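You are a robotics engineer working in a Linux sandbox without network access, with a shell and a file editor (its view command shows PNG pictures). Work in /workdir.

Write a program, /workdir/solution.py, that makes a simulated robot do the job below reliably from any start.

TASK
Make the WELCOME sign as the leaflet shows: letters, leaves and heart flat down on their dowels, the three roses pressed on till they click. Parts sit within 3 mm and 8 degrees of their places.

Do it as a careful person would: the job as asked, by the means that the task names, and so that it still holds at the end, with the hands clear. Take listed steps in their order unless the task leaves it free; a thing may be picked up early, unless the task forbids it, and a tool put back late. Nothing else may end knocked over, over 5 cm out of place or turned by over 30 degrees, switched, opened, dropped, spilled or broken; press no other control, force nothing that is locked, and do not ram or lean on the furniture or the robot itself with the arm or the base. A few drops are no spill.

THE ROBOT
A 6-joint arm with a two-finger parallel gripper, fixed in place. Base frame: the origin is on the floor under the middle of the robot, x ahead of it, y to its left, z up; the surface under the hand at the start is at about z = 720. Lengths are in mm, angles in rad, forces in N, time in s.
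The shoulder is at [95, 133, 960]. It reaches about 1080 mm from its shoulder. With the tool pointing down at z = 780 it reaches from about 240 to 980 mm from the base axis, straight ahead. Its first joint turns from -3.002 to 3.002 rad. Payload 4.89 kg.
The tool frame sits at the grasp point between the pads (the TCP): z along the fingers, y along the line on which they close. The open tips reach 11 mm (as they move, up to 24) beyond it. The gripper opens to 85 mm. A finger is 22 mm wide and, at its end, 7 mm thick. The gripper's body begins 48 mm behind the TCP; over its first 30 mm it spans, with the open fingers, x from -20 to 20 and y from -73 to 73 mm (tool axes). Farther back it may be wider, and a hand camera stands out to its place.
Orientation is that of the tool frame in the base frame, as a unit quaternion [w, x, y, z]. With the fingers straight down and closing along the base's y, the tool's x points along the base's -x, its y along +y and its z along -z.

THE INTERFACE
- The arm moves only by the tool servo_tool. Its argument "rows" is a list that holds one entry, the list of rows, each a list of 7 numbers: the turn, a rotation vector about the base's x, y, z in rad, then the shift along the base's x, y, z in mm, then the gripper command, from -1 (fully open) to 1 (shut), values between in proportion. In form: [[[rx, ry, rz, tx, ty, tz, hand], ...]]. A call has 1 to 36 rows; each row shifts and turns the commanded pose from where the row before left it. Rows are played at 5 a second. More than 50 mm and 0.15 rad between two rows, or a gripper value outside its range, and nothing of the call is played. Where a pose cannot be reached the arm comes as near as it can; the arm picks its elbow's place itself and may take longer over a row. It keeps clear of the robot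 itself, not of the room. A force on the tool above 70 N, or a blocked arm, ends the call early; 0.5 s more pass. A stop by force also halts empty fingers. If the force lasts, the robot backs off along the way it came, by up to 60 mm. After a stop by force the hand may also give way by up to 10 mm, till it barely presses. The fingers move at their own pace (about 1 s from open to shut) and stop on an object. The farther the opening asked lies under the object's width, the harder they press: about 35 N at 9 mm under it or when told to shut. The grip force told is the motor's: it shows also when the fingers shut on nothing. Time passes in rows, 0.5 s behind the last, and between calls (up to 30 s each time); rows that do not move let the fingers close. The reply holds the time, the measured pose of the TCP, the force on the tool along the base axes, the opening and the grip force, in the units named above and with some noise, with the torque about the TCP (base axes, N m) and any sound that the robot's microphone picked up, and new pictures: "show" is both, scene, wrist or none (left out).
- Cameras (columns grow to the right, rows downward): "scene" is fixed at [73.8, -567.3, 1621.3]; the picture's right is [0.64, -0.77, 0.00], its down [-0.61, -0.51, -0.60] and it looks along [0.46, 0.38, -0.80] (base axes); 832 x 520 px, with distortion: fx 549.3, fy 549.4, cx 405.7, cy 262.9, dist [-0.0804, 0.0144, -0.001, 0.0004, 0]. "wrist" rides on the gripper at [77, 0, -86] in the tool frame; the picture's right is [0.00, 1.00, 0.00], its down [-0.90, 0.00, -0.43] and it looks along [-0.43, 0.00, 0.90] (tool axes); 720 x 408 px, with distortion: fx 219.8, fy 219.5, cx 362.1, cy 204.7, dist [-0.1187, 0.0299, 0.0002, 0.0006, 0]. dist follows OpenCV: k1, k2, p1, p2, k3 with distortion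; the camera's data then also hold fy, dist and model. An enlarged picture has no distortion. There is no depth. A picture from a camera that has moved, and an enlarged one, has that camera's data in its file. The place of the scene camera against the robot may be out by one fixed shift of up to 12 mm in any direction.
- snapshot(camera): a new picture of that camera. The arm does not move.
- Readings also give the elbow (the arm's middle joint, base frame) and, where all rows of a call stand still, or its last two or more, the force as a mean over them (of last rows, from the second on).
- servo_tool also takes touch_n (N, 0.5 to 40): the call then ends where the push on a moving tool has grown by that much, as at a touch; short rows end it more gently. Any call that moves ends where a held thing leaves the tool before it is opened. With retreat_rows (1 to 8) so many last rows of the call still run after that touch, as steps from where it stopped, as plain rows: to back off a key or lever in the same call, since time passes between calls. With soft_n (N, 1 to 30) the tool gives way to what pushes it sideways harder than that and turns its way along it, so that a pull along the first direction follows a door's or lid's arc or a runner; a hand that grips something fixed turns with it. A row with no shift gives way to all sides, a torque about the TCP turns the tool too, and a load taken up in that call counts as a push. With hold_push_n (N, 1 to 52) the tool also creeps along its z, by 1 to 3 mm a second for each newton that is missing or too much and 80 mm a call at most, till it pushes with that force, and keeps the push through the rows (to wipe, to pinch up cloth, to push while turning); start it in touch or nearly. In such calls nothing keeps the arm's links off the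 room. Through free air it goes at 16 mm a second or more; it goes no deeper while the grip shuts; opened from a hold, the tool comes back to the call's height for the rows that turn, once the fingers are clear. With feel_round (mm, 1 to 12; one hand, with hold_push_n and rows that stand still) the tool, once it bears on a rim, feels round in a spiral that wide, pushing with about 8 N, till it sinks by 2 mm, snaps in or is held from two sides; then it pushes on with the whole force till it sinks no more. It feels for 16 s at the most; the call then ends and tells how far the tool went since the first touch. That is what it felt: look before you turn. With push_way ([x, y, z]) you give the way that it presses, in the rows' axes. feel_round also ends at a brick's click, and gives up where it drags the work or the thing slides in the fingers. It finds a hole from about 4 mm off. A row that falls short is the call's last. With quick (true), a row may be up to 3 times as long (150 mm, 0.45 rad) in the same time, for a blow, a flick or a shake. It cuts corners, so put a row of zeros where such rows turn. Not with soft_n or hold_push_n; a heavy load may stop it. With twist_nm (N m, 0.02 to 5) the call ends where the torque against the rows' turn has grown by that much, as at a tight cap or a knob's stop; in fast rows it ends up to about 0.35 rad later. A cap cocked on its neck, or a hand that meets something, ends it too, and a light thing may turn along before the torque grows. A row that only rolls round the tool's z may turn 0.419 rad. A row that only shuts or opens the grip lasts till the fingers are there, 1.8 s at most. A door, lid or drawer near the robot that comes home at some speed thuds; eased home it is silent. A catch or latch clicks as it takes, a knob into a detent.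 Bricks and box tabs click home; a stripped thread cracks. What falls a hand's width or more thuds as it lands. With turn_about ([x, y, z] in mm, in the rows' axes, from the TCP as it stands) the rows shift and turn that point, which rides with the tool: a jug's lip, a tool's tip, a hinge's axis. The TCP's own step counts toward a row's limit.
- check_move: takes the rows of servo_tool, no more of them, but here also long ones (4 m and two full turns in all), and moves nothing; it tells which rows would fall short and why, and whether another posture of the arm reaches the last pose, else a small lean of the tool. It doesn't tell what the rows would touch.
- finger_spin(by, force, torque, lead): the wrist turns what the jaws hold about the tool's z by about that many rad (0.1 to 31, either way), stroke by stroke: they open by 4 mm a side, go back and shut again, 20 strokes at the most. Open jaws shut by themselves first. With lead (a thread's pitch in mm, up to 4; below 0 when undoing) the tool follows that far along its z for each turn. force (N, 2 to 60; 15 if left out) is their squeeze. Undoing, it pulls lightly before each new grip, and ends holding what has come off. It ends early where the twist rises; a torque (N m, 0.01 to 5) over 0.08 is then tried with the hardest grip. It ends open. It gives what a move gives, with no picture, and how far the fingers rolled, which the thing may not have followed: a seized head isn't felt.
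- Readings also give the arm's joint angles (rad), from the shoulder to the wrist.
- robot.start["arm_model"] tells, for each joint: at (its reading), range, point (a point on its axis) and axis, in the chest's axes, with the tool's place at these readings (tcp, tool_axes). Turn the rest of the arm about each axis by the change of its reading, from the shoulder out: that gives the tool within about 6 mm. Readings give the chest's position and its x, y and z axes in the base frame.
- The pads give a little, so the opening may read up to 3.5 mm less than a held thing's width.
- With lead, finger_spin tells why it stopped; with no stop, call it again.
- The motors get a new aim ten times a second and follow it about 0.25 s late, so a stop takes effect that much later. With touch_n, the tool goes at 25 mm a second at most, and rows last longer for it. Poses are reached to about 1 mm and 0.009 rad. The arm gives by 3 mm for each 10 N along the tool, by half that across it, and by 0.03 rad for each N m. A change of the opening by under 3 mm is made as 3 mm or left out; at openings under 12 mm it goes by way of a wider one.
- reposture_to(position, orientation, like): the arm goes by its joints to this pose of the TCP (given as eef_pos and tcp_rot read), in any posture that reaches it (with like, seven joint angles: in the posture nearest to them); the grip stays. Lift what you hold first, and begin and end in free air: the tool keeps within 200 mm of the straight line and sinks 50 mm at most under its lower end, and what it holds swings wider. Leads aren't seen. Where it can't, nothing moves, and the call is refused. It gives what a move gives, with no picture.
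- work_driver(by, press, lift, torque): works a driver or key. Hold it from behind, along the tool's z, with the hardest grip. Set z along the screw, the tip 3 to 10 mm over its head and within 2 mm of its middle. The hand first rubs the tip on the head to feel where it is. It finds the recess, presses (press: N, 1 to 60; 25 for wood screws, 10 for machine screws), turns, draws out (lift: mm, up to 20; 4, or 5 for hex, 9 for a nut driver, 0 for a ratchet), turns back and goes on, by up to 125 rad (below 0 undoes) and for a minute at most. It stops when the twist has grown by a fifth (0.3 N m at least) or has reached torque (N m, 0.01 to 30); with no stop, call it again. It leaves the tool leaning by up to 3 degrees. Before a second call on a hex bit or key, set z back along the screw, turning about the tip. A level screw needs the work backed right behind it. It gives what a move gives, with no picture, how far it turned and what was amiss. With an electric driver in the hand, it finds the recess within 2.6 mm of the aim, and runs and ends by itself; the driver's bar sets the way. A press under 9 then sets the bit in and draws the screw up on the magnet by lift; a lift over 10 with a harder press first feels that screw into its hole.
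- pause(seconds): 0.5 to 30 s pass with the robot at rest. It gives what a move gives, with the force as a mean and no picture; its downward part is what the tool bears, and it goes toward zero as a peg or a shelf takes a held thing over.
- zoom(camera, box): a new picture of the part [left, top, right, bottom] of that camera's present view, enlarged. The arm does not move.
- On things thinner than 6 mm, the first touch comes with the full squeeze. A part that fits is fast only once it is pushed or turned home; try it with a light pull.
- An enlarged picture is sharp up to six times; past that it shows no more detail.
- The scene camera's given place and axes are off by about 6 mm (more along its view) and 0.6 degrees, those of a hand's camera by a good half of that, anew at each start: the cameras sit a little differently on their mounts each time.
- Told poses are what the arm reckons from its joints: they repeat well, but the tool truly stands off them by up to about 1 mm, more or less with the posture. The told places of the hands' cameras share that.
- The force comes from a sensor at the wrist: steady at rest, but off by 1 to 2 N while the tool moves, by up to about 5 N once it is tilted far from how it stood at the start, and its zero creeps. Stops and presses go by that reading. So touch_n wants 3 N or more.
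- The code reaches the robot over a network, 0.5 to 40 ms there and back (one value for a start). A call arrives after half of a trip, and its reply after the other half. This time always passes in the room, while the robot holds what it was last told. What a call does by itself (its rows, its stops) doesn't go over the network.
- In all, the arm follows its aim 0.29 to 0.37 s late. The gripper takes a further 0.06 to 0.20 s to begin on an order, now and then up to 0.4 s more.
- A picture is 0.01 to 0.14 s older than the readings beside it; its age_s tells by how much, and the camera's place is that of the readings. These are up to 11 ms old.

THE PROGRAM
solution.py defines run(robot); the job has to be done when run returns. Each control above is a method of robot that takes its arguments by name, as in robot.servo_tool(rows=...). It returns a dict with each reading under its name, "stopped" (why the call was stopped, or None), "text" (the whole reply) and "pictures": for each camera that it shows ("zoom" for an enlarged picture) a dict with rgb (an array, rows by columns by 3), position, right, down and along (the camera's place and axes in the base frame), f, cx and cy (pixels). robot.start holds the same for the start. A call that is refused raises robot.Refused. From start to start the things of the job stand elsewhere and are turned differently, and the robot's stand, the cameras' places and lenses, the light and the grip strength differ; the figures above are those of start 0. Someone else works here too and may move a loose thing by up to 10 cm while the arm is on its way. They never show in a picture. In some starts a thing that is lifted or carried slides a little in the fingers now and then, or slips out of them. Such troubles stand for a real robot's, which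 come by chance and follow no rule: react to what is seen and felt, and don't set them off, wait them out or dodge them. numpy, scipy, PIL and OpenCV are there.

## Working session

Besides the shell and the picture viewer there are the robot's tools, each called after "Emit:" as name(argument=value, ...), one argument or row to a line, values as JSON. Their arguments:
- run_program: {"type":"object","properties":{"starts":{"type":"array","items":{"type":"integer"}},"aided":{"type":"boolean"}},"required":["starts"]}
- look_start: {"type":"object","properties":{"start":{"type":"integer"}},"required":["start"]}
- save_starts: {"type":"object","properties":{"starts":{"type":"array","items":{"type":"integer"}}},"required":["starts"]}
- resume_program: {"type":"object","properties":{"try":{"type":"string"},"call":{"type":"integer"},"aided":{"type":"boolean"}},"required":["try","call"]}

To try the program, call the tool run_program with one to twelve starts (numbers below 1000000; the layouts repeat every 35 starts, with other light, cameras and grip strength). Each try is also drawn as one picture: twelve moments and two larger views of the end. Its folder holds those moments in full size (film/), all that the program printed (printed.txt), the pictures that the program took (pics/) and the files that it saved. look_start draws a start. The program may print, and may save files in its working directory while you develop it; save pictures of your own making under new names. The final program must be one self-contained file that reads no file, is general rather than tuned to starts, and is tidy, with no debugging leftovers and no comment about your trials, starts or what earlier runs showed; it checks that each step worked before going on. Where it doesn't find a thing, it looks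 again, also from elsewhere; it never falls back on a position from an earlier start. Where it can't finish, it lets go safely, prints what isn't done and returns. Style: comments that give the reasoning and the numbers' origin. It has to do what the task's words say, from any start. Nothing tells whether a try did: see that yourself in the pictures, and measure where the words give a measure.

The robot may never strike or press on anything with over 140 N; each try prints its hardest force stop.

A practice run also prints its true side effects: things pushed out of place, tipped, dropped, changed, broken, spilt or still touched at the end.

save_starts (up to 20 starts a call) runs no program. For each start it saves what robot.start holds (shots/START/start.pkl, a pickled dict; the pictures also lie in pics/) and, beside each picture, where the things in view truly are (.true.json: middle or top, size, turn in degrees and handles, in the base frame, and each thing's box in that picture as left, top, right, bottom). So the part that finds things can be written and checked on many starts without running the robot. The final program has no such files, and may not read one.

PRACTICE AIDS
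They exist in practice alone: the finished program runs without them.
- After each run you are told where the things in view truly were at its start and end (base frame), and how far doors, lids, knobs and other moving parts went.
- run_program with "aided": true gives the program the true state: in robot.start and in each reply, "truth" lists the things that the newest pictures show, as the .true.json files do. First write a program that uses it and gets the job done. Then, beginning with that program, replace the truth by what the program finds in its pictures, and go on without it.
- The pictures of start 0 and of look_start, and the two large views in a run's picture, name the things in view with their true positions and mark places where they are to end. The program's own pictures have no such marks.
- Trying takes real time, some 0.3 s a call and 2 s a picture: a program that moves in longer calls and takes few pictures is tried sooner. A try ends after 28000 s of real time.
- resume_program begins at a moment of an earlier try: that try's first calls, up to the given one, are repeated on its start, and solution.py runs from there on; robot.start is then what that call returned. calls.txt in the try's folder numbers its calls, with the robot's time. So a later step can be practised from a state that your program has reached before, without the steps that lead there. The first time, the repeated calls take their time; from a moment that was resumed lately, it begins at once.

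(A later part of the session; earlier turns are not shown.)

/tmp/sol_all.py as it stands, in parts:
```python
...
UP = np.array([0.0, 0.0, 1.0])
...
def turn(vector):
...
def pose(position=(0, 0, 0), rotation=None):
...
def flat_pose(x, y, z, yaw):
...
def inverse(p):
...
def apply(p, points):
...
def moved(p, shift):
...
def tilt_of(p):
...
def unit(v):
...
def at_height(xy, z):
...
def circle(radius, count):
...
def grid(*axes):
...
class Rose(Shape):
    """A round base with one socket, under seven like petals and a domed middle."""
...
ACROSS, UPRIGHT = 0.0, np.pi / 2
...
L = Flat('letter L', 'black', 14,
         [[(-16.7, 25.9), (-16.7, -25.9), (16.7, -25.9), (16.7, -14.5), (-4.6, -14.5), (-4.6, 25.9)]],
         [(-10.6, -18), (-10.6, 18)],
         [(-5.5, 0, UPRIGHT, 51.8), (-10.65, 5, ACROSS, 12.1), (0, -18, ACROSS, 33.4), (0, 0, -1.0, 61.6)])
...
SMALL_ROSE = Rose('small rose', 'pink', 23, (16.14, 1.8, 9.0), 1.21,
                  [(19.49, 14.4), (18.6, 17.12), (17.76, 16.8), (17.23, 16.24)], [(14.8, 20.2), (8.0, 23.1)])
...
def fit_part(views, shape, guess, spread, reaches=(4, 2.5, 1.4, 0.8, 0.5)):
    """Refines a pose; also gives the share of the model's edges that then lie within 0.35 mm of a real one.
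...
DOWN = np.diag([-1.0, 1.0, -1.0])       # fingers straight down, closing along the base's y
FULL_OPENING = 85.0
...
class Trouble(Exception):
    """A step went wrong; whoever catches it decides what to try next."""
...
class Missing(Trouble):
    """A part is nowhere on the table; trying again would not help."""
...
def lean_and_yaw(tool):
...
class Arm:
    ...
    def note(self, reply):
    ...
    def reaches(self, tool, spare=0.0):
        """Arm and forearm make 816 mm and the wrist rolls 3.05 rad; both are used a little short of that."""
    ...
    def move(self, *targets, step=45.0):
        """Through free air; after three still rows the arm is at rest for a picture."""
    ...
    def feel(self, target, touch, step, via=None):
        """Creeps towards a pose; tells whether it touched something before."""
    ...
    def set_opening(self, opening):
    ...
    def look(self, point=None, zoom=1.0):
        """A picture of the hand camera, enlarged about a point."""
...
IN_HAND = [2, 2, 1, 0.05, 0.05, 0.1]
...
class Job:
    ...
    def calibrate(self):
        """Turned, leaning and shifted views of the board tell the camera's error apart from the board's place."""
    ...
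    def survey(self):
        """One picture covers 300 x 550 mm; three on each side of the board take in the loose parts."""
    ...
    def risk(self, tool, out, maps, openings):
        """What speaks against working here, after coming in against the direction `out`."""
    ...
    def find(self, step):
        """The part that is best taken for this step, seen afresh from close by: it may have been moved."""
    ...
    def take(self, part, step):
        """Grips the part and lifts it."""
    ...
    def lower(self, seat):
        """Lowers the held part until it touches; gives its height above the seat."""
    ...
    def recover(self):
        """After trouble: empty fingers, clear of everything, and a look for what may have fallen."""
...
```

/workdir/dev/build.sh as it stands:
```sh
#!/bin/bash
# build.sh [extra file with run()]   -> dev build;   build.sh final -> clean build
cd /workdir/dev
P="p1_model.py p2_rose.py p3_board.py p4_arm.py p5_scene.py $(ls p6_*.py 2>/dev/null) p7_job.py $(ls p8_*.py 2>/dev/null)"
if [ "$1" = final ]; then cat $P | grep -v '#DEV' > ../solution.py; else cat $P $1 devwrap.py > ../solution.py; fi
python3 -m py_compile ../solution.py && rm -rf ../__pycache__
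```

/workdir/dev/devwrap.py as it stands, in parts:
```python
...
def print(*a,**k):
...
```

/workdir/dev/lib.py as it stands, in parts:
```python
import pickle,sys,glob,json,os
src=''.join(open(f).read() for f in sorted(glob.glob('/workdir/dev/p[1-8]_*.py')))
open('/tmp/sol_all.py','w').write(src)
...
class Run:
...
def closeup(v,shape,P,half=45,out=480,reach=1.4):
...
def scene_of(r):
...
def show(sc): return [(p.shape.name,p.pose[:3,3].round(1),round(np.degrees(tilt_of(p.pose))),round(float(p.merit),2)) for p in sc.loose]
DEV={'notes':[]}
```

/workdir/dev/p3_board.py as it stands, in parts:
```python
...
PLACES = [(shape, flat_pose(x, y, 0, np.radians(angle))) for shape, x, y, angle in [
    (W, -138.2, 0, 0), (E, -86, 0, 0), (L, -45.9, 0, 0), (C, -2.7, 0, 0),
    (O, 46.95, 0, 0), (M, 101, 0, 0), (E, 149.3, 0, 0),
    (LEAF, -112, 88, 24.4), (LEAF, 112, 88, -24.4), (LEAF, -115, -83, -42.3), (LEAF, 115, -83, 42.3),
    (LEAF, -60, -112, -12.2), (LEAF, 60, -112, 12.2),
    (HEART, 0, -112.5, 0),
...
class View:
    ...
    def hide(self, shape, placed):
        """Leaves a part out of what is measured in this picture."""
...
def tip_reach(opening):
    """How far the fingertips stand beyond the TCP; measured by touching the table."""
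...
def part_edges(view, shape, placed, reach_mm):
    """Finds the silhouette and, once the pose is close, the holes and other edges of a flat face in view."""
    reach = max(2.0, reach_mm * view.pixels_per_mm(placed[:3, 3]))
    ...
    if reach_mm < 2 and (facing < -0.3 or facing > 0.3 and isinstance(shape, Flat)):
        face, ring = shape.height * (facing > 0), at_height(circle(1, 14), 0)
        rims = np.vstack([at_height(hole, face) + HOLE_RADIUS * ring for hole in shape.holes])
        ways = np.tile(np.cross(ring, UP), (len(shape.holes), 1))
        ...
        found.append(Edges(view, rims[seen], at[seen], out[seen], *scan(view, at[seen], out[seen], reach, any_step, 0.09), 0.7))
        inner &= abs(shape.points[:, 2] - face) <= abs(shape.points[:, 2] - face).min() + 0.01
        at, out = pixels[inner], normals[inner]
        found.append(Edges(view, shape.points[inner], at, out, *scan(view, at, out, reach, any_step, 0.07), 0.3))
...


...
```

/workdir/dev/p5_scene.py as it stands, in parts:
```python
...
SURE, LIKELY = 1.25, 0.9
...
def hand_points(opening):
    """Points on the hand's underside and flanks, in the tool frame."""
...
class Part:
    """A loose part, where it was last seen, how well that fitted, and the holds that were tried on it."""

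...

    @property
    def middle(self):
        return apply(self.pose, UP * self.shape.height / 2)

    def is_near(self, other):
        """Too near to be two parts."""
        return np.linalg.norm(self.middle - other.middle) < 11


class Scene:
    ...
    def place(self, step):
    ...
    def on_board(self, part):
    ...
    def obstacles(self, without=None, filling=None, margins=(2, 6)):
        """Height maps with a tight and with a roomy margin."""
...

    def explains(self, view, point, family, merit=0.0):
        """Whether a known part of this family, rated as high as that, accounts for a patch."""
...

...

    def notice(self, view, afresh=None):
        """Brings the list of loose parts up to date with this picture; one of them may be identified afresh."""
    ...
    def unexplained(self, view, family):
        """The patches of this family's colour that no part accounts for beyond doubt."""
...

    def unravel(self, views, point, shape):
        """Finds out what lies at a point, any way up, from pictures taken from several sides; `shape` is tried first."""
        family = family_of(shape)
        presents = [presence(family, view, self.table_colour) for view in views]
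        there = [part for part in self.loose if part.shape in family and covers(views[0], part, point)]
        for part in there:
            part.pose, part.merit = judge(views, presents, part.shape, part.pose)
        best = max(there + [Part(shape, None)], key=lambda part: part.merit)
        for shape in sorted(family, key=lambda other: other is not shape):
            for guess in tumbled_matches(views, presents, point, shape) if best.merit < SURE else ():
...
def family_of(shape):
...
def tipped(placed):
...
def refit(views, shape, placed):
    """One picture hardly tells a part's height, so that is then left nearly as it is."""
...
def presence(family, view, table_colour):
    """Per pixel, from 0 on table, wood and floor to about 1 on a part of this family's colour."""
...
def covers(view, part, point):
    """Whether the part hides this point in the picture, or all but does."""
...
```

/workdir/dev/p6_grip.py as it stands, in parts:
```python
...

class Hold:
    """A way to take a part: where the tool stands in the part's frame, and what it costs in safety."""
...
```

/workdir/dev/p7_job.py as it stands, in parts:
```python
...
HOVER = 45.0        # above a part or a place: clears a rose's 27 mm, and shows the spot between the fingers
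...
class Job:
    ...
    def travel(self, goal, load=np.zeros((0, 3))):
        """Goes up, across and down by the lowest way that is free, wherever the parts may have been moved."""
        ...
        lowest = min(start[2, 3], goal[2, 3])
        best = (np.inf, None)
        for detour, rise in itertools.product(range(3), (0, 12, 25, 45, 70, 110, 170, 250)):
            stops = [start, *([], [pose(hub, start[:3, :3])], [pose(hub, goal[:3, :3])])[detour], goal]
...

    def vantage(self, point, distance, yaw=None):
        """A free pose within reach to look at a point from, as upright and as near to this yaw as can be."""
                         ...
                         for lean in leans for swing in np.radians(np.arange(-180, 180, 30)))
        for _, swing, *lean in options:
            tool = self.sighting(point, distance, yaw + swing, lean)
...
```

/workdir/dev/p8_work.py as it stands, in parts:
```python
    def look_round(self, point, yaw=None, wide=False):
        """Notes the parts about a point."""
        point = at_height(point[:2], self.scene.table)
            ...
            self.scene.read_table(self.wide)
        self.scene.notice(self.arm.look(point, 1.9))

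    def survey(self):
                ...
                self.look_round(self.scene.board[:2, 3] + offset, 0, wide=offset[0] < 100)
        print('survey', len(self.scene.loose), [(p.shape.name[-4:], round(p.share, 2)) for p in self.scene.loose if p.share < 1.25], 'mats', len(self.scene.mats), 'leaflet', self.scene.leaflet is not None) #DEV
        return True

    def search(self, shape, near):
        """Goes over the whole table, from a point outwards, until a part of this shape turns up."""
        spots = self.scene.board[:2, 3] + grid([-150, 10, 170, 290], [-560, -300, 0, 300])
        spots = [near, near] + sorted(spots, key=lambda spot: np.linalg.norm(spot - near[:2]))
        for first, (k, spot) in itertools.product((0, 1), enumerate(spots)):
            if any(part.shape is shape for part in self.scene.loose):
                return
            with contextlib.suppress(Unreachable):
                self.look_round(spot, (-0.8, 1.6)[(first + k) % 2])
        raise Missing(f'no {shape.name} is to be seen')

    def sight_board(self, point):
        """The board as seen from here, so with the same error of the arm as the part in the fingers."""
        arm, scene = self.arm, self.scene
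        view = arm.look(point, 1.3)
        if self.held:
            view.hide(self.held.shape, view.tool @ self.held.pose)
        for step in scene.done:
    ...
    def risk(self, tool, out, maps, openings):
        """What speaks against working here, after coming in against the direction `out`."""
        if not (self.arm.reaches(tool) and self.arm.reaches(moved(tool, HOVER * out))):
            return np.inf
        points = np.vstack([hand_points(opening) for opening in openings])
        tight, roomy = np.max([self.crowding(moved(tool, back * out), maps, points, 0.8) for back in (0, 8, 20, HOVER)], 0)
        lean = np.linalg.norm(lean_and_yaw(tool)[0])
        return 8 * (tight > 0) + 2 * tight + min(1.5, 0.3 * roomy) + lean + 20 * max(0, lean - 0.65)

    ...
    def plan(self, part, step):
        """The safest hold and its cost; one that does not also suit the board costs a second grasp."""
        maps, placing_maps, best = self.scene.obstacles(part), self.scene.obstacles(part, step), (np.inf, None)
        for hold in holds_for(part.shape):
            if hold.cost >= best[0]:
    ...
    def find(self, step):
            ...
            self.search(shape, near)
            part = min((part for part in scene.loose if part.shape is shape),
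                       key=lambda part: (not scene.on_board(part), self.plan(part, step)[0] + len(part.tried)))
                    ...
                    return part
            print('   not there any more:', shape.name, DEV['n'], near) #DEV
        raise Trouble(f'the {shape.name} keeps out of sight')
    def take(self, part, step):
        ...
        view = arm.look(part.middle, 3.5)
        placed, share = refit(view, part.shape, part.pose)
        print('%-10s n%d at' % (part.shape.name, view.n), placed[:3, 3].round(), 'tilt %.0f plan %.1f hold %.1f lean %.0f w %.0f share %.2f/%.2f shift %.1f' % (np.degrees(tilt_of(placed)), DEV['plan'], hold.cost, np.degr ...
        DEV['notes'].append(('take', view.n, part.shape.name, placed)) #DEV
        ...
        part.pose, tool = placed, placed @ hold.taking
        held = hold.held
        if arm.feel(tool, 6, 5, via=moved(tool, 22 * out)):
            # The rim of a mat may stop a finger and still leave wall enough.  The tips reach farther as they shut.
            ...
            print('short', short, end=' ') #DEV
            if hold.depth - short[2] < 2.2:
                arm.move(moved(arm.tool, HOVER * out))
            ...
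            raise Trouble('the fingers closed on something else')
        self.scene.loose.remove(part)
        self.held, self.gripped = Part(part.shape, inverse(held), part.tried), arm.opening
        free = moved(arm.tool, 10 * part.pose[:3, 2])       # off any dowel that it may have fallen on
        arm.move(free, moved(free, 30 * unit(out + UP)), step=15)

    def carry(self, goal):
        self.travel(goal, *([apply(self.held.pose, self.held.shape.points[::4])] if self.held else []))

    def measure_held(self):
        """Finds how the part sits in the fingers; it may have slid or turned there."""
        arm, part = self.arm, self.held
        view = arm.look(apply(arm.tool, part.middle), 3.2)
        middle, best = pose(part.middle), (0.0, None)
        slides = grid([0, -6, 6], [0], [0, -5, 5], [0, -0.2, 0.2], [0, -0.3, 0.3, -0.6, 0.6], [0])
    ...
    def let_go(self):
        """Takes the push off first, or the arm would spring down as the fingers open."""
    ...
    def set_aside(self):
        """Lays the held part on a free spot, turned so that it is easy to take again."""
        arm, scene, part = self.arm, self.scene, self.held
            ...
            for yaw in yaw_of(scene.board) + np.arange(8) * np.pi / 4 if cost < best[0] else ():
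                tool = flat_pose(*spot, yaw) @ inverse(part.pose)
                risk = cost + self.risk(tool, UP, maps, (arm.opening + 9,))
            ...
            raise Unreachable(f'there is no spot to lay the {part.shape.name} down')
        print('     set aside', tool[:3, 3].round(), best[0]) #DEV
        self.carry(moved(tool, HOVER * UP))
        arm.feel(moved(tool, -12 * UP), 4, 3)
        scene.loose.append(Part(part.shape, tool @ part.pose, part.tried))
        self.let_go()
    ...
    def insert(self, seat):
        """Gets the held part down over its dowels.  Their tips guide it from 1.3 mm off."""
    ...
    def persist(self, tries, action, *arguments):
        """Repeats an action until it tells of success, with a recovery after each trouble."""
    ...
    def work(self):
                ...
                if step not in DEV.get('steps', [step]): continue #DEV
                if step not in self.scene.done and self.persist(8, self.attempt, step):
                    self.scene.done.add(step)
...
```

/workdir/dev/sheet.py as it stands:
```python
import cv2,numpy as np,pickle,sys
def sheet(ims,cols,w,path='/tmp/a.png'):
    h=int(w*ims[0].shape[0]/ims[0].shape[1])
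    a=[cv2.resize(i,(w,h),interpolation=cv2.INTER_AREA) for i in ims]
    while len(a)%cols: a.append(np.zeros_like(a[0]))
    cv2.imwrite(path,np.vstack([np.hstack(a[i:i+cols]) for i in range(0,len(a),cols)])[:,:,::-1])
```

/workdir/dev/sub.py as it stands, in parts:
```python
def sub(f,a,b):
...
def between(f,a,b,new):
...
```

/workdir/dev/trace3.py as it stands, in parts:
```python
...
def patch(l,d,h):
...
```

View /tmp/a.png

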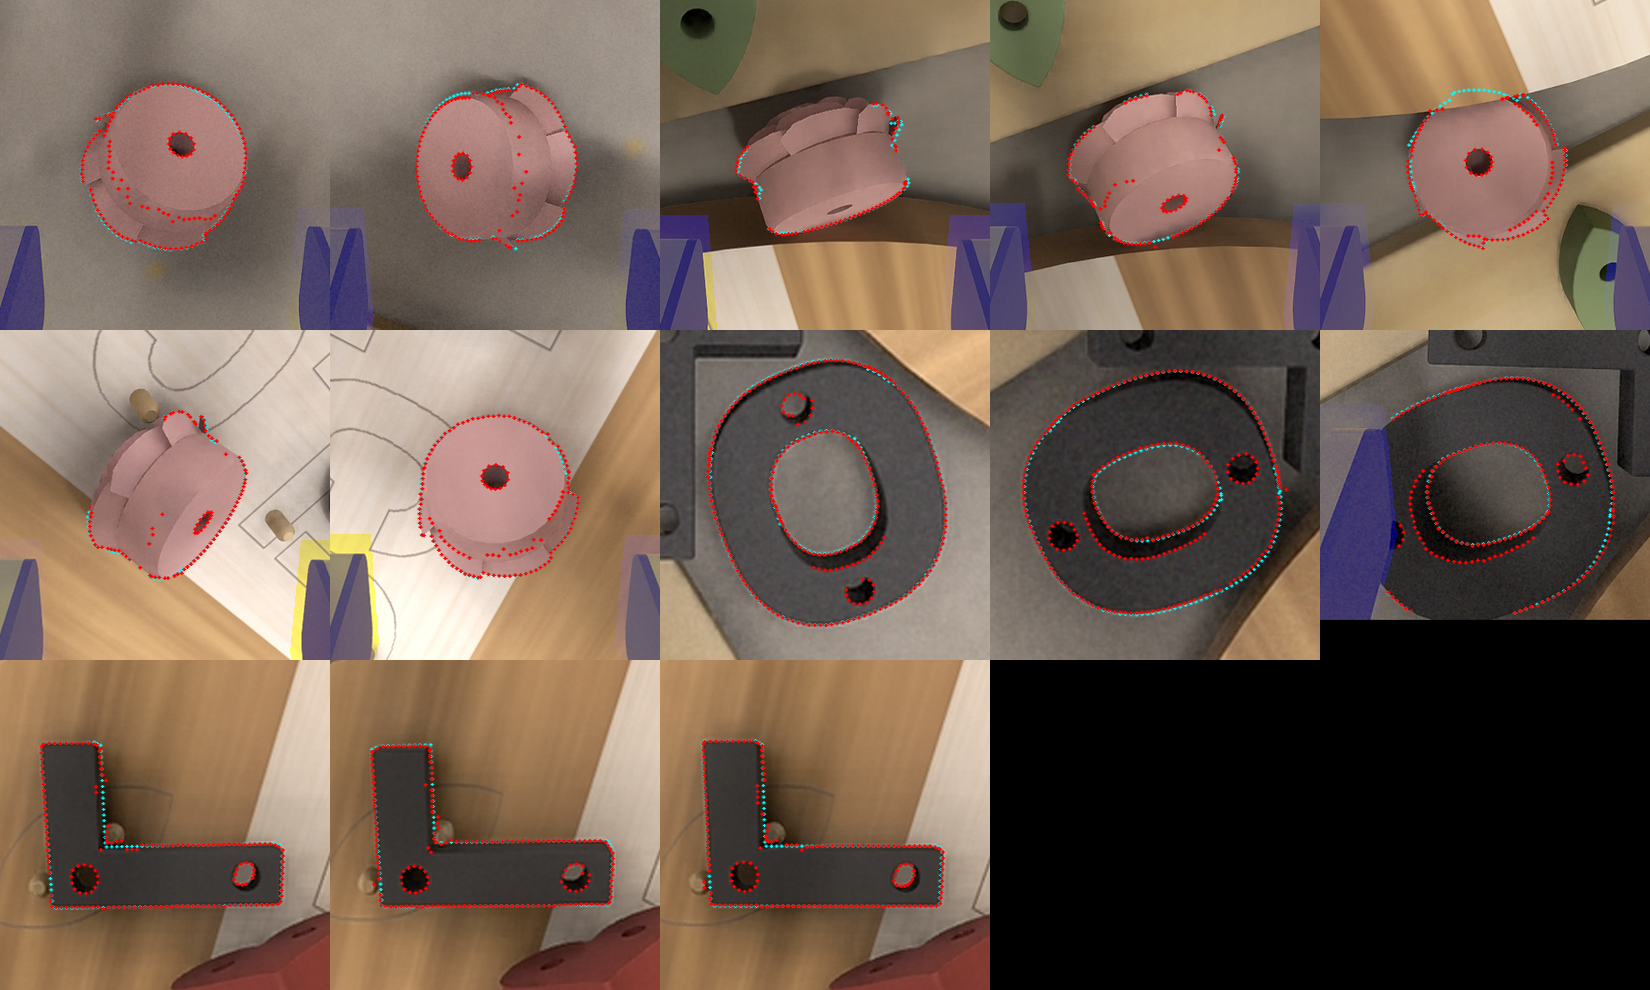

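```bash
cd /workdir/dev && cat > /tmp/e2.py <<'E'
import sys; sys.path.insert(0,'/workdir/dev')
from sub import sub, between
sub('p3_board.py','''        face, ring = shape.height * (facing > 0), at_height(circle(1, 14), 0)
''','''        face = (np.max if facing > 0 else np.min)(shape.points[:, 2])
        ring = at_height(circle(1, 14), 0)
''')
sub('p3_board.py','''        inner &= abs(shape.points[:, 2] - face) <= abs(shape.points[:, 2] - face).min() + 0.01
''','''        inner &= np.isclose(shape.points[:, 2], face)
''')
between('p5_scene.py','    def explains(self','    def notice(self','''    def known(self, family):
        finished = [Part(PLACES[step][0], self.place(step), SURE) for step in self.done]
        return [part for part in finished + self.loose if part.shape in family]

    def explains(self, view, point, family, merit=0.0):
        """Whether a known part of this family, rated as high as that, accounts for a patch."""
        return any(covers(view, part, point) for part in self.known(family) if part.merit >= merit)

    def enter(self, part):
        """Adds a part to the list; of two readings of one thing, the better one stays."""
        rivals = [other for other in self.known(family_of(part.shape)) if other.is_near(part)]
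        if all(other in self.loose for other in rivals):
            best = max([part] + rivals, key=lambda other: other.merit)
            best.tried = max((other.tried for other in [part] + rivals), key=len)
            self.loose = [other for other in self.loose if other not in rivals] + [best]

''')
between('p5_scene.py','    def unravel(self','        for part in there:','''    def unravel(self, views, point, shape):
        """Finds out what lies at a point, any way up, from pictures taken from several sides; `shape` is tried first."""
        family = family_of(shape)
        there = [part for part in self.loose if part.shape in family and np.linalg.norm(part.middle - point) < 20]
        for view, part in itertools.product(views, self.known(family)):
            if part.merit >= SURE and part not in there:
                view.hide(part.shape, part.pose)
        presents = [np.where(view.hidden, 0.5, presence(family, view, self.table_colour)) for view in views]
''')
# ---- grips
between('p6_grip.py','class Hold:',None,'''# The hand can lean this far before it meets the table: with its camera down, and with its camera up.
LEAN_LIMITS = (-0.62, 0.9)


def hand_turn(direction, pitch, roll=0.0):
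    """The tool's turn in a part's frame, for fingers that close in this direction."""
    return turn((direction - np.pi / 2) * UP) @ DOWN @ turn([0, pitch, 0]) @ turn([roll, 0, 0])


def footing(shape, held, opening):
    """The level that a held part is laid on, in the tool frame: as near its underside as the hand can lean."""
    pitch = np.arctan2(held[0, 2], -held[2, 2])
    rotation = turn([0, pitch - np.clip(pitch, *LEAN_LIMITS), 0]) @ held[:3, :3]
    points, middle = apply(held, shape.points), apply(held, UP * shape.height / 2)
    tips = grid([-11, 11], [-opening / 2, opening / 2], [tip_reach(opening)])
    return pose(middle + rotation[:, 2] * ((np.vstack([points, tips]) - middle) @ rotation[:, 2]).min(), rotation)


class Hold:
    """A way to take a part: where the tool stands in the part's frame, and what it costs in safety.

    `taking` is the tool's pose as the fingers close, `held` once the part has settled between them.
    The pads cover `depth` of the part, counted against the direction `outward`.
    """

    def __init__(self, shape, grip, slack, pitch):
        direction, self.width = grip[2:]
        self.opening = self.width + slack
        self.cost = 3 * abs(pitch) + 0.3 * (9 - slack) + 12 * abs(pitch - np.clip(pitch, *LEAN_LIMITS))
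        if isinstance(shape, Flat):
            self.cost += 0.3 * shape.grips.index(grip) + 3 * (direction not in (ACROSS, UPRIGHT))


class FromAbove(Hold):
    """For a part that lies face up.  The fingers' lowest corner comes `clear` above its underside."""

    def __init__(self, shape, grip, side, pitch, roll, clear, slack):
        super().__init__(shape, grip, slack, pitch)
        x, y, direction, width = grip
        self.depth, self.outward = shape.height - clear - width * abs(roll), UP
        self.cost += 14 * abs(roll) + 0.6 * abs(clear - 2.5)
        inset = 11 * min(0.8, abs(pitch) / 0.8)         # a pitched pad is used near that corner
        poses = []
        for angle in (roll, 0):
            rotation = hand_turn(direction + side, pitch, angle)
            anchor = [-inset * np.sign(pitch), 0, tip_reach(width)]
            rise = (11 - inset) * abs(np.sin(pitch)) + width / 2 * abs(np.sin(angle))
            poses.append(pose([x, y, clear + rise] - rotation @ anchor, rotation))
        self.taking, self.held = poses


class Righting(Hold):
    """For a part that has fallen on its side or its face.  Laid down with the hand leaning the other way, it turns over."""

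    def __init__(self, shape, grip, side, pitch, inset, depth):
        super().__init__(shape, grip, 9, pitch)
        x, y, direction, width = grip
        rotation = hand_turn(direction + side, pitch)
        self.depth, self.outward = depth, -rotation[:, 2]
        self.taking = self.held = pose([x, y, shape.waist] - rotation @ [inset, 0, tip_reach(width) - depth], rotation)
        # The lower its weight is when it is let go, the surer it stays as it was laid.
        weight = apply(inverse(self.held @ footing(shape, inverse(self.held), width)), shape.points.mean(0))
        self.cost += 3 + 0.2 * weight[2] + 0.15 * abs(inset) + 10 / depth


@functools.cache
def holds_for(shape, upset):
    """All ways to take this shape, the cheapest first.  From above, both pads reach 4.5 mm down its walls or more."""
    rolls, sides = (0, 0.09, -0.09, 0.19, -0.19, 0.29, -0.29), (0, np.pi)
    holds = [FromAbove(shape, grip, side, pitch, roll, clear, slack)
             for grip, roll, clear in itertools.product(shape.grips, rolls, (0, 2.5, 4.5, 6.5))
             if clear + grip[3] * abs(roll) < shape.height - 4.5
             for side, pitch, slack in itertools.product(sides, np.arange(-7, 8) * 0.16, (9, 5))]
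    if upset:
        pitches = np.arange(-19, 20) * 0.16
        holds += [Righting(shape, *choice) for choice in itertools.product(shape.grips, sides, pitches, (-7, 0, 7), (3, 6, 10))]
    return sorted(holds, key=lambda hold: hold.cost)
''')
sub('p5_scene.py','''    def is_near(self, other):''','''    @property
    def upset(self):
        """On its side or its face; the edge of the board, the highest step here, tips a part less than this."""
        return tilt_of(self.pose) > 0.7

    def is_near(self, other):''')
# ---- job
between('p7_job.py','    def vantage(self','        for _, swing, *lean in options','''    def vantage(self, point, distance, yaw=None, slant=(0, 0)):
        """A free pose within reach to look at a point from, as near to this yaw and this lean as can be."""
        yaw = lean_and_yaw(self.arm.tool)[1] if yaw is None else yaw
        maps, points = self.scene.obstacles(), hand_points(FULL_OPENING)
        leans = np.vstack([[0, 0], circle(0.17, 8), circle(0.34, 8), circle(0.5, 8), circle(0.65, 8)])
        options = sorted((np.linalg.norm(lean - slant) + 0.12 * abs(swing), swing, *lean)
                         for lean in leans for swing in np.radians(np.arange(-180, 180, 30)))
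''')
f='p8_work.py'
sub(f,'''        """Notes the parts about a point."""''','''        """Notes the parts about a point, and gives the picture."""''')
sub(f,'''        self.scene.notice(self.arm.look(point, 1.9))
''','''        view = self.arm.look(point, 1.9)
        self.scene.notice(view)
        return view

    def examine(self, point, shape):
        """Looks from three sides at a thing that one picture leaves in doubt."""
        views = []
        for slant in circle(0.34, 3):
            self.travel(self.vantage(point, 190, slant=slant))
            views.append(self.arm.look(point, 3))
        self.scene.unravel(views, point, shape)
''')
sub(f,"round(p.share, 2)) for p in self.scene.loose if p.share < 1.25]","round(p.merit, 2)) for p in self.scene.loose if p.merit < 1.25]")
between(f,'    def search(self','    def sight_board','''    def search(self, shape, near):
        """Goes over the whole table, from a point outwards, until a part of this shape turns up."""
        scene, examined = self.scene, []
        spots = scene.board[:2, 3] + grid([-150, 10, 170, 290], [-560, -300, 0, 300])
        spots = [near, near] + sorted(spots, key=lambda spot: np.linalg.norm(spot - near[:2]))
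        for first, (k, spot) in itertools.product((0, 1), enumerate(spots)):
            if scene.of_shape(shape):
                return
            with contextlib.suppress(Unreachable):
                view = self.look_round(spot, (-0.8, 1.6)[(first + k) % 2])
                for point in scene.unexplained(view, family_of(shape)):
                    if not scene.of_shape(shape) and sum(np.linalg.norm(point - old) < 20 for old in examined) <= first:
                        examined.append(point)
                        self.examine(point, shape)
        raise Missing(f'no {shape.name} is to be seen')

''')
sub('p5_scene.py','''    def known(self, family):''','''    def of_shape(self, shape):
        return [part for part in self.loose if part.shape is shape]

    def known(self, family):''')
sub(f,"        if not (self.arm.reaches(tool) and self.arm.reaches(moved(tool, HOVER * out))):\n            return np.inf\n",
"        lean = np.arccos(np.clip(-tool[2, 2], -1, 1))\n        if lean > 1.2 or not (self.arm.reaches(tool) and self.arm.reaches(moved(tool, HOVER * out))):\n            return np.inf\n")
sub(f,"        lean = np.linalg.norm(lean_and_yaw(tool)[0])\n        return 8 *","        return 8 *")
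sub(f,"holds_for(part.shape):","holds_for(part.shape, part.upset):")
between(f,"            part = min((part for part in scene.loose if part.shape is shape),","            print('   not there","""            part = min(scene.of_shape(shape),
                       key=lambda part: (not scene.on_board(part), self.plan(part, step)[0] + len(part.tried)))
            near, hold = part.middle, self.plan(part, step)[1]
            self.travel(self.vantage(near, 210, hold and lean_and_yaw(part.pose @ hold.taking)[1]))
            scene.notice(self.arm.look(near, 2.2), part)
            part = scene.nearest(shape, near)
            if part and (part.merit < SURE or part.upset or part.tried and tipped(part.pose)):
                self.examine(part.middle, shape)
                part = scene.nearest(shape, near)
            if part:
                return part
""")
sub('p5_scene.py','''    def known(self, family):''','''    def nearest(self, shape, point):
        """The part of this shape within 30 mm of a point, or None."""
        distances = {part: np.linalg.norm(part.middle - point) for part in self.of_shape(shape)}
        return min((part for part in distances if distances[part] < 30), key=distances.get, default=None)

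    def known(self, family):''')
sub(f,"refit(view, part.shape, part.pose)","refit([view], part.shape, part.pose)")
sub(f,"hold.width, part.share, share","hold.width, part.merit, share")
sub(f,"hold.depth - short[2] < 2.2","hold.depth - short @ hold.outward < 2.2")
sub(f,"        held = hold.held\n","        held, unloaded = hold.held, arm.force[2]\n")
between(f,"        self.scene.loose.remove(part)\n        self.held, self.gripped","    def carry(","""        self.scene.loose.remove(part)
        self.held, self.gripped = Part(part.shape, inverse(held), tried=part.tried), arm.opening
        start, free = arm.tool, moved(arm.tool, 10 * UP)
        if arm.feel(free, 3.5, 5) and arm.force[2] < unloaded - 3:
            # Fallen askew onto a dowel, a part can jam there and lift the board, which weighs 8 N.
            print('   stuck', arm.force, unloaded) #DEV
            arm.move(start)
            self.scene.loose.append(part)
            self.let_go()
            raise Trouble(f'the {part.shape.name} is caught on something')
        arm.move(free, moved(free, 30 * unit(out + UP)), step=15)

""")
sub(f,"""        best = (np.inf, None)
        for cost, *spot in sorted(options):""","""        best, foot = (np.inf, None), footing(part.shape, part.pose, arm.opening)
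        for cost, *spot in sorted(options):""")
sub(f,"tool = flat_pose(*spot, yaw) @ inverse(part.pose)","tool = flat_pose(*spot, yaw) @ inverse(foot)")
sub(f,"Part(part.shape, tool @ part.pose, part.tried)","Part(part.shape, tool @ part.pose, tried=part.tried)")
sub(f,"print('     set aside', tool[:3, 3].round(), best[0])","print('     set aside', tool[:3, 3].round(), round(best[0], 1), 'left %.0f lean %.0f' % (np.degrees(tilt_of(tool @ part.pose)), np.degrees(np.arccos(-tool[2, 2]))))")
sub(f,'"""Lays the held part on a free spot, turned so that it is easy to take again."""','"""Lays the held part on a free spot, as nearly face up as the hold allows."""')
sub(f,"self.persist(8, self.attempt","self.persist(10, self.attempt")
E
python3 /tmp/e2.py && cat > t19.py <<'E'
from lib import *
import time
cases=[('012_start37',(268,306),(791,129,733),SMALL_ROSE),('012_start39',(255,277,337),(624,-208,733),SMALL_ROSE),('012_start45',(270,337),(714,-132,753),SMALL_ROSE),
 ('012_start37',(216,220,232),(578,42,727),L),('012_start36',(324,330,332),(665,-63,750),L)]
def one(c):
    pat,ns,p,shape=c; r=Run(pat); sc=scene_of(r); vs=[r.view(n) for n in ns]; t=time.time()
    if ns[0]==216: sc.notice(vs[0]); print(show(sc))
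    sc.unravel(vs,np.array(p,float),shape); print('%.0fs'%(time.time()-t))
    part=sc.nearest(shape,np.array(p))
    return [closeup(v,part.shape,part.pose,36,330) for v in vs] if part else []
ims=sum([one(c) for c in cases],[]); sheet(ims,5,330)
pickle.dump(DEV['notes'],open('/tmp/notes.pkl','wb'))
E
python3 t19.py; python3 - <<'E'
import sys; sys.path.insert(0,'/workdir/dev')
from lib import *
for p in (-2,-.5,.5,2):
    h=Righting(L,L.grips[0],0,p,0,6); f=footing(L,inverse(h.held),51.8); t=inverse(f)
    print(p,'camera up' if t[2,0]>0 else 'camera down','lean',np.arccos(-t[2,2]).round(2),'left',tilt_of(t@inverse(h.held)).round(2), h.taking[2,0].round(2),h.cost)
E
```

```text
   unravel n306 [791. 129. 733.] [] -> small rose 1.18 (array([789.7, 124.6, 735.7]), 144)
12s
   unravel n337 [ 624. -208.  733.] [] -> small rose 1.12 (array([ 627.3, -208.9,  736.8]), 145)
17s
   unravel n337 [ 714. -132.  753.] [] -> small rose 1.16 (array([ 717.7, -136.5,  757. ]), 146)
11s
[('letter O', array([552.3,  30.5, 719.9]), 0, 1.29)]
   unravel n232 [578.  42. 727.] [] -> letter L 1.18 (array([576.9,  42.5, 732.6]), 167)
68s
   unravel n332 [665. -63. 750.] [] -> letter L 1.29 (array([658.7, -40.6, 747.7]), 178)
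17s
-2 camera down lean 0.62 left 1.38 -0.91 31.625596532778083
-0.5 camera down lean 0.5 left 0.0 -0.48 8.304501925864365
0.5 camera up lean 0.5 left 0.0 0.48 8.304501925864365
2 camera up lean 0.9 left 1.1 0.91 26.646822708191845
```

```bash
cd /workdir/dev && cat t17.py; cat > t20.py <<'E'
from lib import *
notes=pickle.load(open('/tmp/notes.pkl','rb'))[:3]
pats=['012_start37','012_start39','012_start45']
up=[]
for d in sorted(glob.glob('/workdir/runs/011_*'))[:8]:
    r=Run(os.path.basename(d))
    for n in r.m['notes']:
        if n[0]=='take' and n[2]=='small rose': up.append((r.view(n[1]),n[3]))
        if n[0]=='held' and n[2]=='small rose': v=r.view(n[1]); up.append((v,v.tool@n[3]))
for base in [(16.14,1.8,9.0),(16.14,1.0,9.0),(16.14,0.2,9.0),(16.0,0.2,9.0),(16.0,0.2,11.0),(16.0,1.0,11.0),(15.9,0.0,10)]:
    S=Rose('small rose','pink',23,base,1.21,[(19.49, 14.4), (18.6, 17.12), (17.76, 16.8), (17.23, 16.24)], [(14.8, 20.2), (8.0, 23.1)])
    out=[]
    for pat,n in zip(pats,notes):
        r=Run(pat); vs=[r.view(k) for k in n[1]]
        P,s=refit(vs,S,n[4]); P,s=refit(vs,S,P); out.append((round(s,2),round(apply(P,S.corners)[:,2].min()-r.m['board'][2,3],1)))
    sh=[fit_part([v],S,P,IN_HAND)[1] for v,P in up]
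    print(base,np.array(out).ravel(),np.mean(sh).round(3),np.min(sh).round(2))
E
python3 t20.py
```

```text
# regression: in-hand fits and seat checks (present / absent) with the present code
from lib import *
from multiprocessing import Pool
def one(d):
    r=Run(os.path.basename(d)); out=[]
    held=[];pres=[];absent=[]
    for nt in r.m['notes']:
        if nt[0]=='held' and nt[3] is not None:
            sh=[s for s in SHAPES if s.name==nt[2]][0]; v=r.view(nt[1])
            P,s=fit_part([v],sh,v.tool@nt[4],IN_HAND); Q=inverse(v.tool)@P
            hs=np.linalg.norm((apply(Q,at_height(sh.holes,0))-apply(nt[3],at_height(sh.holes,0)))[:,:2],axis=1).max()
            held.append((round(s,2),round(hs,2),nt[2],nt[1]))
    boards=[nt for nt in r.m['notes'] if nt[0]=='board']
    for n in r.tagged('attempt'):
        b=[nt for nt in boards if nt[1]<n][-1]; sc=Scene(r.m['board']); sc.done=set(b[3]); sc.follow(b[2]); v=r.view(n)
        step=min(set(range(17))-sc.done)
        for k in range(step,17):
            sh=PLACES[k][0]
            if not in_full_view(v,sh,sc.place(k)): continue
            import copy; w=copy.copy(v)
            for o in (sc.done|{step})-{k}: w.hide(PLACES[o][0],sc.place(o))
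            s=max(fit_part([w],sh,sc.place(k)@flat_pose(0,0,0,a),SEATED)[1] for a in ((0,) if isinstance(sh,Flat) else (0,.3,.6)))
            (pres if k==step else absent).append((round(s,2),k,n))
    return r.start,sorted(held)[:3],sorted(held,key=lambda h:-h[1])[:3],np.median([h[1] for h in held]),sorted(pres)[:3],sorted(absent)[-4:]
if __name__=='__main__':
    for o in Pool(6).map(one,sorted(glob.glob('/workdir/runs/'+sys.argv[1]+'_*'))):
        print(str(o).replace('np.float64','').replace('(0','0'))
(16.14, 1.8, 9.0) [  0.7  -20.7    0.65 -20.     0.69   0.6 ] 0.987 0.93
(16.14, 1.0, 9.0) [  0.72 -21.6    0.67 -20.7    0.62  -0.1 ] 0.975 0.87
(16.14, 0.2, 9.0) [  0.67 -22.3    0.68 -21.3    0.67  -0.8 ] 0.954 0.71
(16.0, 0.2, 9.0) [  0.69 -22.2    0.64 -21.3    0.72  -0.8 ] 0.946 0.77
(16.0, 0.2, 11.0) [  0.67 -22.2    0.63 -21.3    0.71  -0.8 ] 0.946 0.74
(16.0, 1.0, 11.0) [  0.73 -21.5    0.65 -20.7    0.64  -0.1 ] 0.97 0.85
(15.9, 0.0, 10) [  0.72 -22.4    0.66 -21.5    0.68  -0.9 ] 0.926 0.77
```

```bash
cd /workdir/dev && cat > x_tumble.py <<'E'

# dev experiment: let parts fall turned on their side, then have the job do their step
def run(robot):
    job = Job(robot); DEV['job'] = job
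    job.calibrate(); job.survey()
    arm, scene = job.arm, job.scene
    rng = np.random.default_rng(int(scene.board[0, 3] * 7))
    real_hold_for = job.hold_for
    for step in [2, int(rng.choice([0, 1, 3, 4, 5])), 7, 13, 14, 15, 16]:
        shape = PLACES[step][0]
        try:
            part = job.find(step)
            maps = scene.obstacles(part)
            def cost(h):
                t = part.pose @ h.taking
                return h.cost + job.risk(t, -t[:3, 2], maps, (h.width, h.opening))
            hold = min((h for h in holds_for(shape, False) if -0.6 < h.taking[2, 0] < -0.55 and h.cost < 6), key=cost)
            if cost(hold) < 9: job.hold_for = lambda p, s: hold
            DEV['plan'] = 0
            job.take(part, step); job.hold_for = real_hold_for
            for _ in range(200):
                spot = scene.board[:3, 3] + np.r_[rng.uniform(-130, 110), rng.choice([-1, 1]) * rng.uniform(130, 400), rng.uniform(38, 50)]
                tool = flat_pose(*spot, rng.uniform(0, 6.3)) @ pose(rotation=DOWN @ turn([0, 0.95, 0]))
                tool = moved(tool, spot - apply(tool, job.held.middle))
                if job.risk(tool, UP, scene.obstacles(), (85,)) < 8.5: break
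            job.carry(tool)
            rows = [[0., 0., 0., *map(float, rng.uniform(-1, 1, 2) * 14), 0., -1.]] * 4
            arm.asked = 85; arm.note(robot.servo_tool(rows=[rows])); job.held = None
            arm.set_opening(85); arm.move(moved(arm.tool, 30 * UP))
            v = job.look_round(spot)
            T = [(t['name'], t['centre'], t.get('tilt')) for t in robot.pause(seconds=0.5).get('truth', []) if t['name'].lower().endswith(shape.name.lower()) and np.hypot(*(np.array(t['centre'][:2]) - spot[:2])) < 90]
            print('TUMBLE', shape.name, 'n', v.n, spot.round(), T, 'clock', arm.reply['clock'])
        except Trouble as t:
            job.hold_for = real_hold_for
            print('TROUBLE', t); job.recover()
        ok = job.persist(10, job.attempt, step)
        if ok:
            scene.done.add(step); job.persist(2, job.fasten_roses)
        print('RESULT', shape.name, ok, 'clock', arm.reply['clock'])
DEV_CLOCK = 2500
E
./build.sh x_tumble.py
```

```text
(no output)
```

Emit:
run_program(
  starts=[38,40,42,43],
  aided=true,
)

```text
start 38: the program ran to its end; ended at 1796 s after 575 calls; force stops 0; side effects: none; picture: runs/013_start38/film.png
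truly, at the start (base frame, mm): round sign board middle [790.0, -15.0, 735.0], turned -90.0 degrees; wooden letter w middle [755.0, 237.0, 736.0], turned -95.0 degrees; wooden letter e middle [884.0, 275.0, 736.0], turned -103.0 degrees; wooden letter l middle [584.0, 328.0, 727.0], turned 21.0 degrees; wooden letter c middle [978.0, 292.0, 727.0], turned 141.0 degrees; wooden letter o middle [652.0, 217.0, 736.0], turned -9.0 degrees; wooden letter m middle [757.0, 432.0, 733.0], turned -167.0 degrees; wooden letter e middle [680.0, 359.0, 736.0], turned 1.0 degrees; wooden leaf middle [873.0, -233.0, 735.0], turned 173.0 degrees; wooden leaf middle [620.0, -334.0, 735.0], turned 109.0 degrees; wooden leaf middle [903.0, -373.0, 731.0], turned 105.0 degrees; wooden leaf middle [806.0, -275.0, 735.0], turned -131.0 degrees; wooden leaf middle [642.0, -430.0, 735.0], turned 177.0 degrees; wooden leaf middle [712.0, -529.0, 726.0], turned -127.0 degrees; wooden heart middle [756.0, 310.0, 735.0], turned -92.0 degrees; large rose middle [755.0, -340.0, 742.0], turned 0.0 degrees
truly, at the end (base frame, mm): round sign board middle [790.0, -15.0, 735.0], turned -90.0 degrees; wooden letter w middle [755.0, 238.0, 736.0], turned -95.0 degrees; wooden letter e middle [884.0, 276.0, 736.0], turned -104.0 degrees; wooden letter l middle [790.0, 31.0, 748.0], turned -90.0 degrees; wooden letter c middle [978.0, 292.0, 727.0], turned 141.0 degrees; wooden letter o middle [790.0, -62.0, 748.0], turned 90.0 degrees; wooden letter m middle [757.0, 433.0, 734.0], turned -168.0 degrees; wooden letter e middle [680.0, 360.0, 736.0], turned 1.0 degrees; wooden leaf middle [873.0, -233.0, 735.0], turned 173.0 degrees; wooden leaf middle [620.0, -334.0, 735.0], turned 109.0 degrees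; wooden leaf middle [903.0, -373.0, 731.0], turned 105.0 degrees; wooden leaf middle [715.0, 225.0, 735.0], turned 90.0 degrees; wooden leaf middle [642.0, -430.0, 735.0], turned 177.0 degrees; wooden leaf middle [877.0, 97.0, 747.0], turned 114.0 degrees; wooden heart middle [678.0, -15.0, 747.0], turned 90.0 degrees; large rose middle [908.0, -15.0, 755.0], turned 66.0 degrees
real 2458 cpu 834 calls 575 pics 194 clock 1796.2 done 7

start 40: the program ran to its end; ended at 1377 s after 480 calls; force stops 0; side effects: ds leaf0 on the floor; picture: runs/013_start40/film.png
truly, at the start (base frame, mm): round sign board middle [714.0, -61.0, 735.0], turned -89.0 degrees; wooden letter w middle [705.0, 187.0, 736.0], turned -95.0 degrees; wooden letter e middle [542.0, 199.0, 727.0], turned 3.0 degrees; wooden letter l middle [943.0, 330.0, 727.0], turned 84.0 degrees; wooden letter c middle [900.0, 184.0, 727.0], turned 136.0 degrees; wooden letter o middle [786.0, 364.0, 736.0], turned -121.0 degrees; wooden letter m middle [661.0, 374.0, 735.0], turned 138.0 degrees; wooden letter e middle [778.0, 193.0, 736.0], turned 98.0 degrees; wooden leaf middle [784.0, -288.0, 735.0], turned 154.0 degrees; wooden leaf middle [586.0, -568.0, 726.0], turned -87.0 degrees; wooden leaf middle [661.0, -470.0, 735.0], turned -177.0 degrees; wooden leaf middle [689.0, -321.0, 735.0], turned -110.0 degrees; wooden leaf middle [602.0, -420.0, 735.0], turned -86.0 degrees; wooden leaf middle [559.0, -345.0, 732.0], turned -101.0 degrees; wooden heart middle [706.0, 260.0, 735.0], turned -92.0 degrees; large rose middle [705.0, -390.0, 742.0], turned 0.0 degrees
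truly, at the end (base frame, mm): round sign board middle [714.0, -61.0, 735.0], turned -89.0 degrees; wooden letter w middle [708.0, 187.0, 736.0], turned -98.0 degrees; wooden letter e middle [541.0, 199.0, 727.0], turned 1.0 degrees; wooden letter l middle [713.0, -16.0, 748.0], turned -88.0 degrees; wooden letter c middle [900.0, 184.0, 727.0], turned 136.0 degrees; wooden letter o middle [715.0, -108.0, 748.0], turned 92.0 degrees; wooden letter m middle [661.0, 374.0, 735.0], turned 138.0 degrees; wooden letter e middle [778.0, 193.0, 736.0], turned 98.0 degrees; wooden leaf middle [437.0, -234.0, 12.0], turned 159.0 degrees; wooden leaf middle [799.0, 53.0, 747.0], turned 116.0 degrees; wooden leaf middle [661.0, -470.0, 735.0], turned -177.0 degrees; wooden leaf middle [690.0, -321.0, 735.0], turned -109.0 degrees; wooden leaf middle [602.0, -420.0, 735.0], turned -86.0 degrees; wooden leaf middle [559.0, -345.0, 732.0], turned -101.0 degrees; wooden heart middle [601.0, -64.0, 747.0], turned 90.0 degrees; large rose middle [592.0, -384.0, 753.0], turned 68.0 degrees
real 1888 cpu 567 calls 480 pics 153 clock 1376.5 done 6

start 42: the program ran to its end; ended at 1684 s after 537 calls; force stops 0; side effects: none; picture: runs/013_start42/film.png
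truly, at the start (base frame, mm): round sign board middle [790.0, -65.0, 735.0], turned -90.0 degrees; wooden letter w middle [755.0, 187.0, 736.0], turned -95.0 degrees; wooden letter e middle [895.0, 343.0, 736.0], turned -2.0 degrees; wooden letter l middle [647.0, 281.0, 736.0], turned 55.0 degrees; wooden letter c middle [670.0, 387.0, 732.0], turned -95.0 degrees; wooden letter o middle [611.0, 171.0, 735.0], turned -40.0 degrees; wooden letter m middle [790.0, 381.0, 733.0], turned -88.0 degrees; wooden letter e middle [887.0, 219.0, 736.0], turned 35.0 degrees; wooden leaf middle [876.0, -293.0, 735.0], turned -18.0 degrees; wooden leaf middle [938.0, -388.0, 726.0], turned 4.0 degrees; wooden leaf middle [842.0, -406.0, 735.0], turned -123.0 degrees; wooden leaf middle [755.0, -317.0, 735.0], turned -91.0 degrees; wooden leaf middle [739.0, -533.0, 726.0], turned -18.0 degrees; wooden leaf middle [631.0, -396.0, 735.0], turned -76.0 degrees; wooden heart middle [756.0, 260.0, 735.0], turned -92.0 degrees; large rose middle [755.0, -390.0, 742.0], turned 0.0 degrees
truly, at the end (base frame, mm): round sign board middle [790.0, -65.0, 735.0], turned -90.0 degrees; wooden letter w middle [790.0, 74.0, 748.0], turned -91.0 degrees; wooden letter e middle [895.0, 345.0, 736.0], turned -3.0 degrees; wooden letter l middle [790.0, -19.0, 748.0], turned -90.0 degrees; wooden letter c middle [670.0, 387.0, 732.0], turned -95.0 degrees; wooden letter o middle [610.0, 172.0, 735.0], turned -40.0 degrees; wooden letter m middle [790.0, 381.0, 733.0], turned -88.0 degrees; wooden letter e middle [887.0, 219.0, 736.0], turned 35.0 degrees; wooden leaf middle [879.0, 47.0, 747.0], turned 115.0 degrees; wooden leaf middle [938.0, -388.0, 726.0], turned 4.0 degrees; wooden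 leaf middle [842.0, -406.0, 735.0], turned -123.0 degrees; wooden leaf middle [751.0, 72.0, 753.0], turned 103.0 degrees; wooden leaf middle [739.0, -533.0, 726.0], turned -18.0 degrees; wooden leaf middle [631.0, -396.0, 735.0], turned -76.0 degrees; wooden heart middle [678.0, -65.0, 747.0], turned 90.0 degrees; large rose middle [908.0, -65.0, 755.0], turned -141.0 degrees
real 2343 cpu 854 calls 537 pics 183 clock 1683.7 done 6

start 43: the program ran to its end; ended at 1742 s after 584 calls; force stops 0; side effects: none; picture: runs/013_start43/film.png
truly, at the start (base frame, mm): round sign board middle [727.0, -53.0, 735.0], turned -90.0 degrees; wooden letter w middle [722.0, 188.0, 736.0], turned 74.0 degrees; wooden letter e middle [982.0, 279.0, 727.0], turned -46.0 degrees; wooden letter l middle [662.0, 393.0, 733.0], turned -50.0 degrees; wooden letter c middle [603.0, 257.0, 736.0], turned 123.0 degrees; wooden letter o middle [615.0, 187.0, 736.0], turned -89.0 degrees; wooden letter m middle [825.0, 276.0, 736.0], turned -24.0 degrees; wooden letter e middle [746.0, 382.0, 733.0], turned -2.0 degrees; wooden leaf middle [792.0, -294.0, 735.0], turned -114.0 degrees; wooden leaf middle [553.0, -308.0, 732.0], turned -138.0 degrees; wooden leaf middle [907.0, -389.0, 726.0], turned 87.0 degrees; wooden leaf middle [705.0, -317.0, 735.0], turned -91.0 degrees; wooden leaf middle [660.0, -479.0, 735.0], turned -150.0 degrees; wooden leaf middle [580.0, -573.0, 726.0], turned -83.0 degrees; wooden heart middle [719.0, 264.0, 735.0], turned -173.0 degrees; large rose middle [755.0, -363.0, 742.0], turned 89.0 degrees
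truly, at the end (base frame, mm): round sign board middle [727.0, -53.0, 735.0], turned -90.0 degrees; wooden letter w middle [722.0, 188.0, 736.0], turned 74.0 degrees; wooden letter e middle [982.0, 279.0, 727.0], turned -46.0 degrees; wooden letter l middle [727.0, -7.0, 748.0], turned -89.0 degrees; wooden letter c middle [603.0, 257.0, 736.0], turned 123.0 degrees; wooden letter o middle [615.0, 187.0, 736.0], turned -89.0 degrees; wooden letter m middle [727.0, -153.0, 748.0], turned -90.0 degrees; wooden letter e middle [746.0, 382.0, 733.0], turned -2.0 degrees; wooden leaf middle [791.0, -294.0, 735.0], turned -112.0 degrees; wooden leaf middle [553.0, -308.0, 732.0], turned -138.0 degrees; wooden leaf middle [907.0, -389.0, 726.0], turned 87.0 degrees; wooden leaf middle [659.0, -348.0, 735.0], turned -90.0 degrees; wooden leaf middle [815.0, 59.0, 747.0], turned 115.0 degrees; wooden leaf middle [830.0, -256.0, 726.0], turned -11.0 degrees; wooden heart middle [615.0, -53.0, 747.0], turned -89.0 degrees; large rose middle [874.0, -275.0, 733.0], turned -53.0 degrees
real 2311 cpu 797 calls 584 pics 200 clock 1741.7 done 6
```

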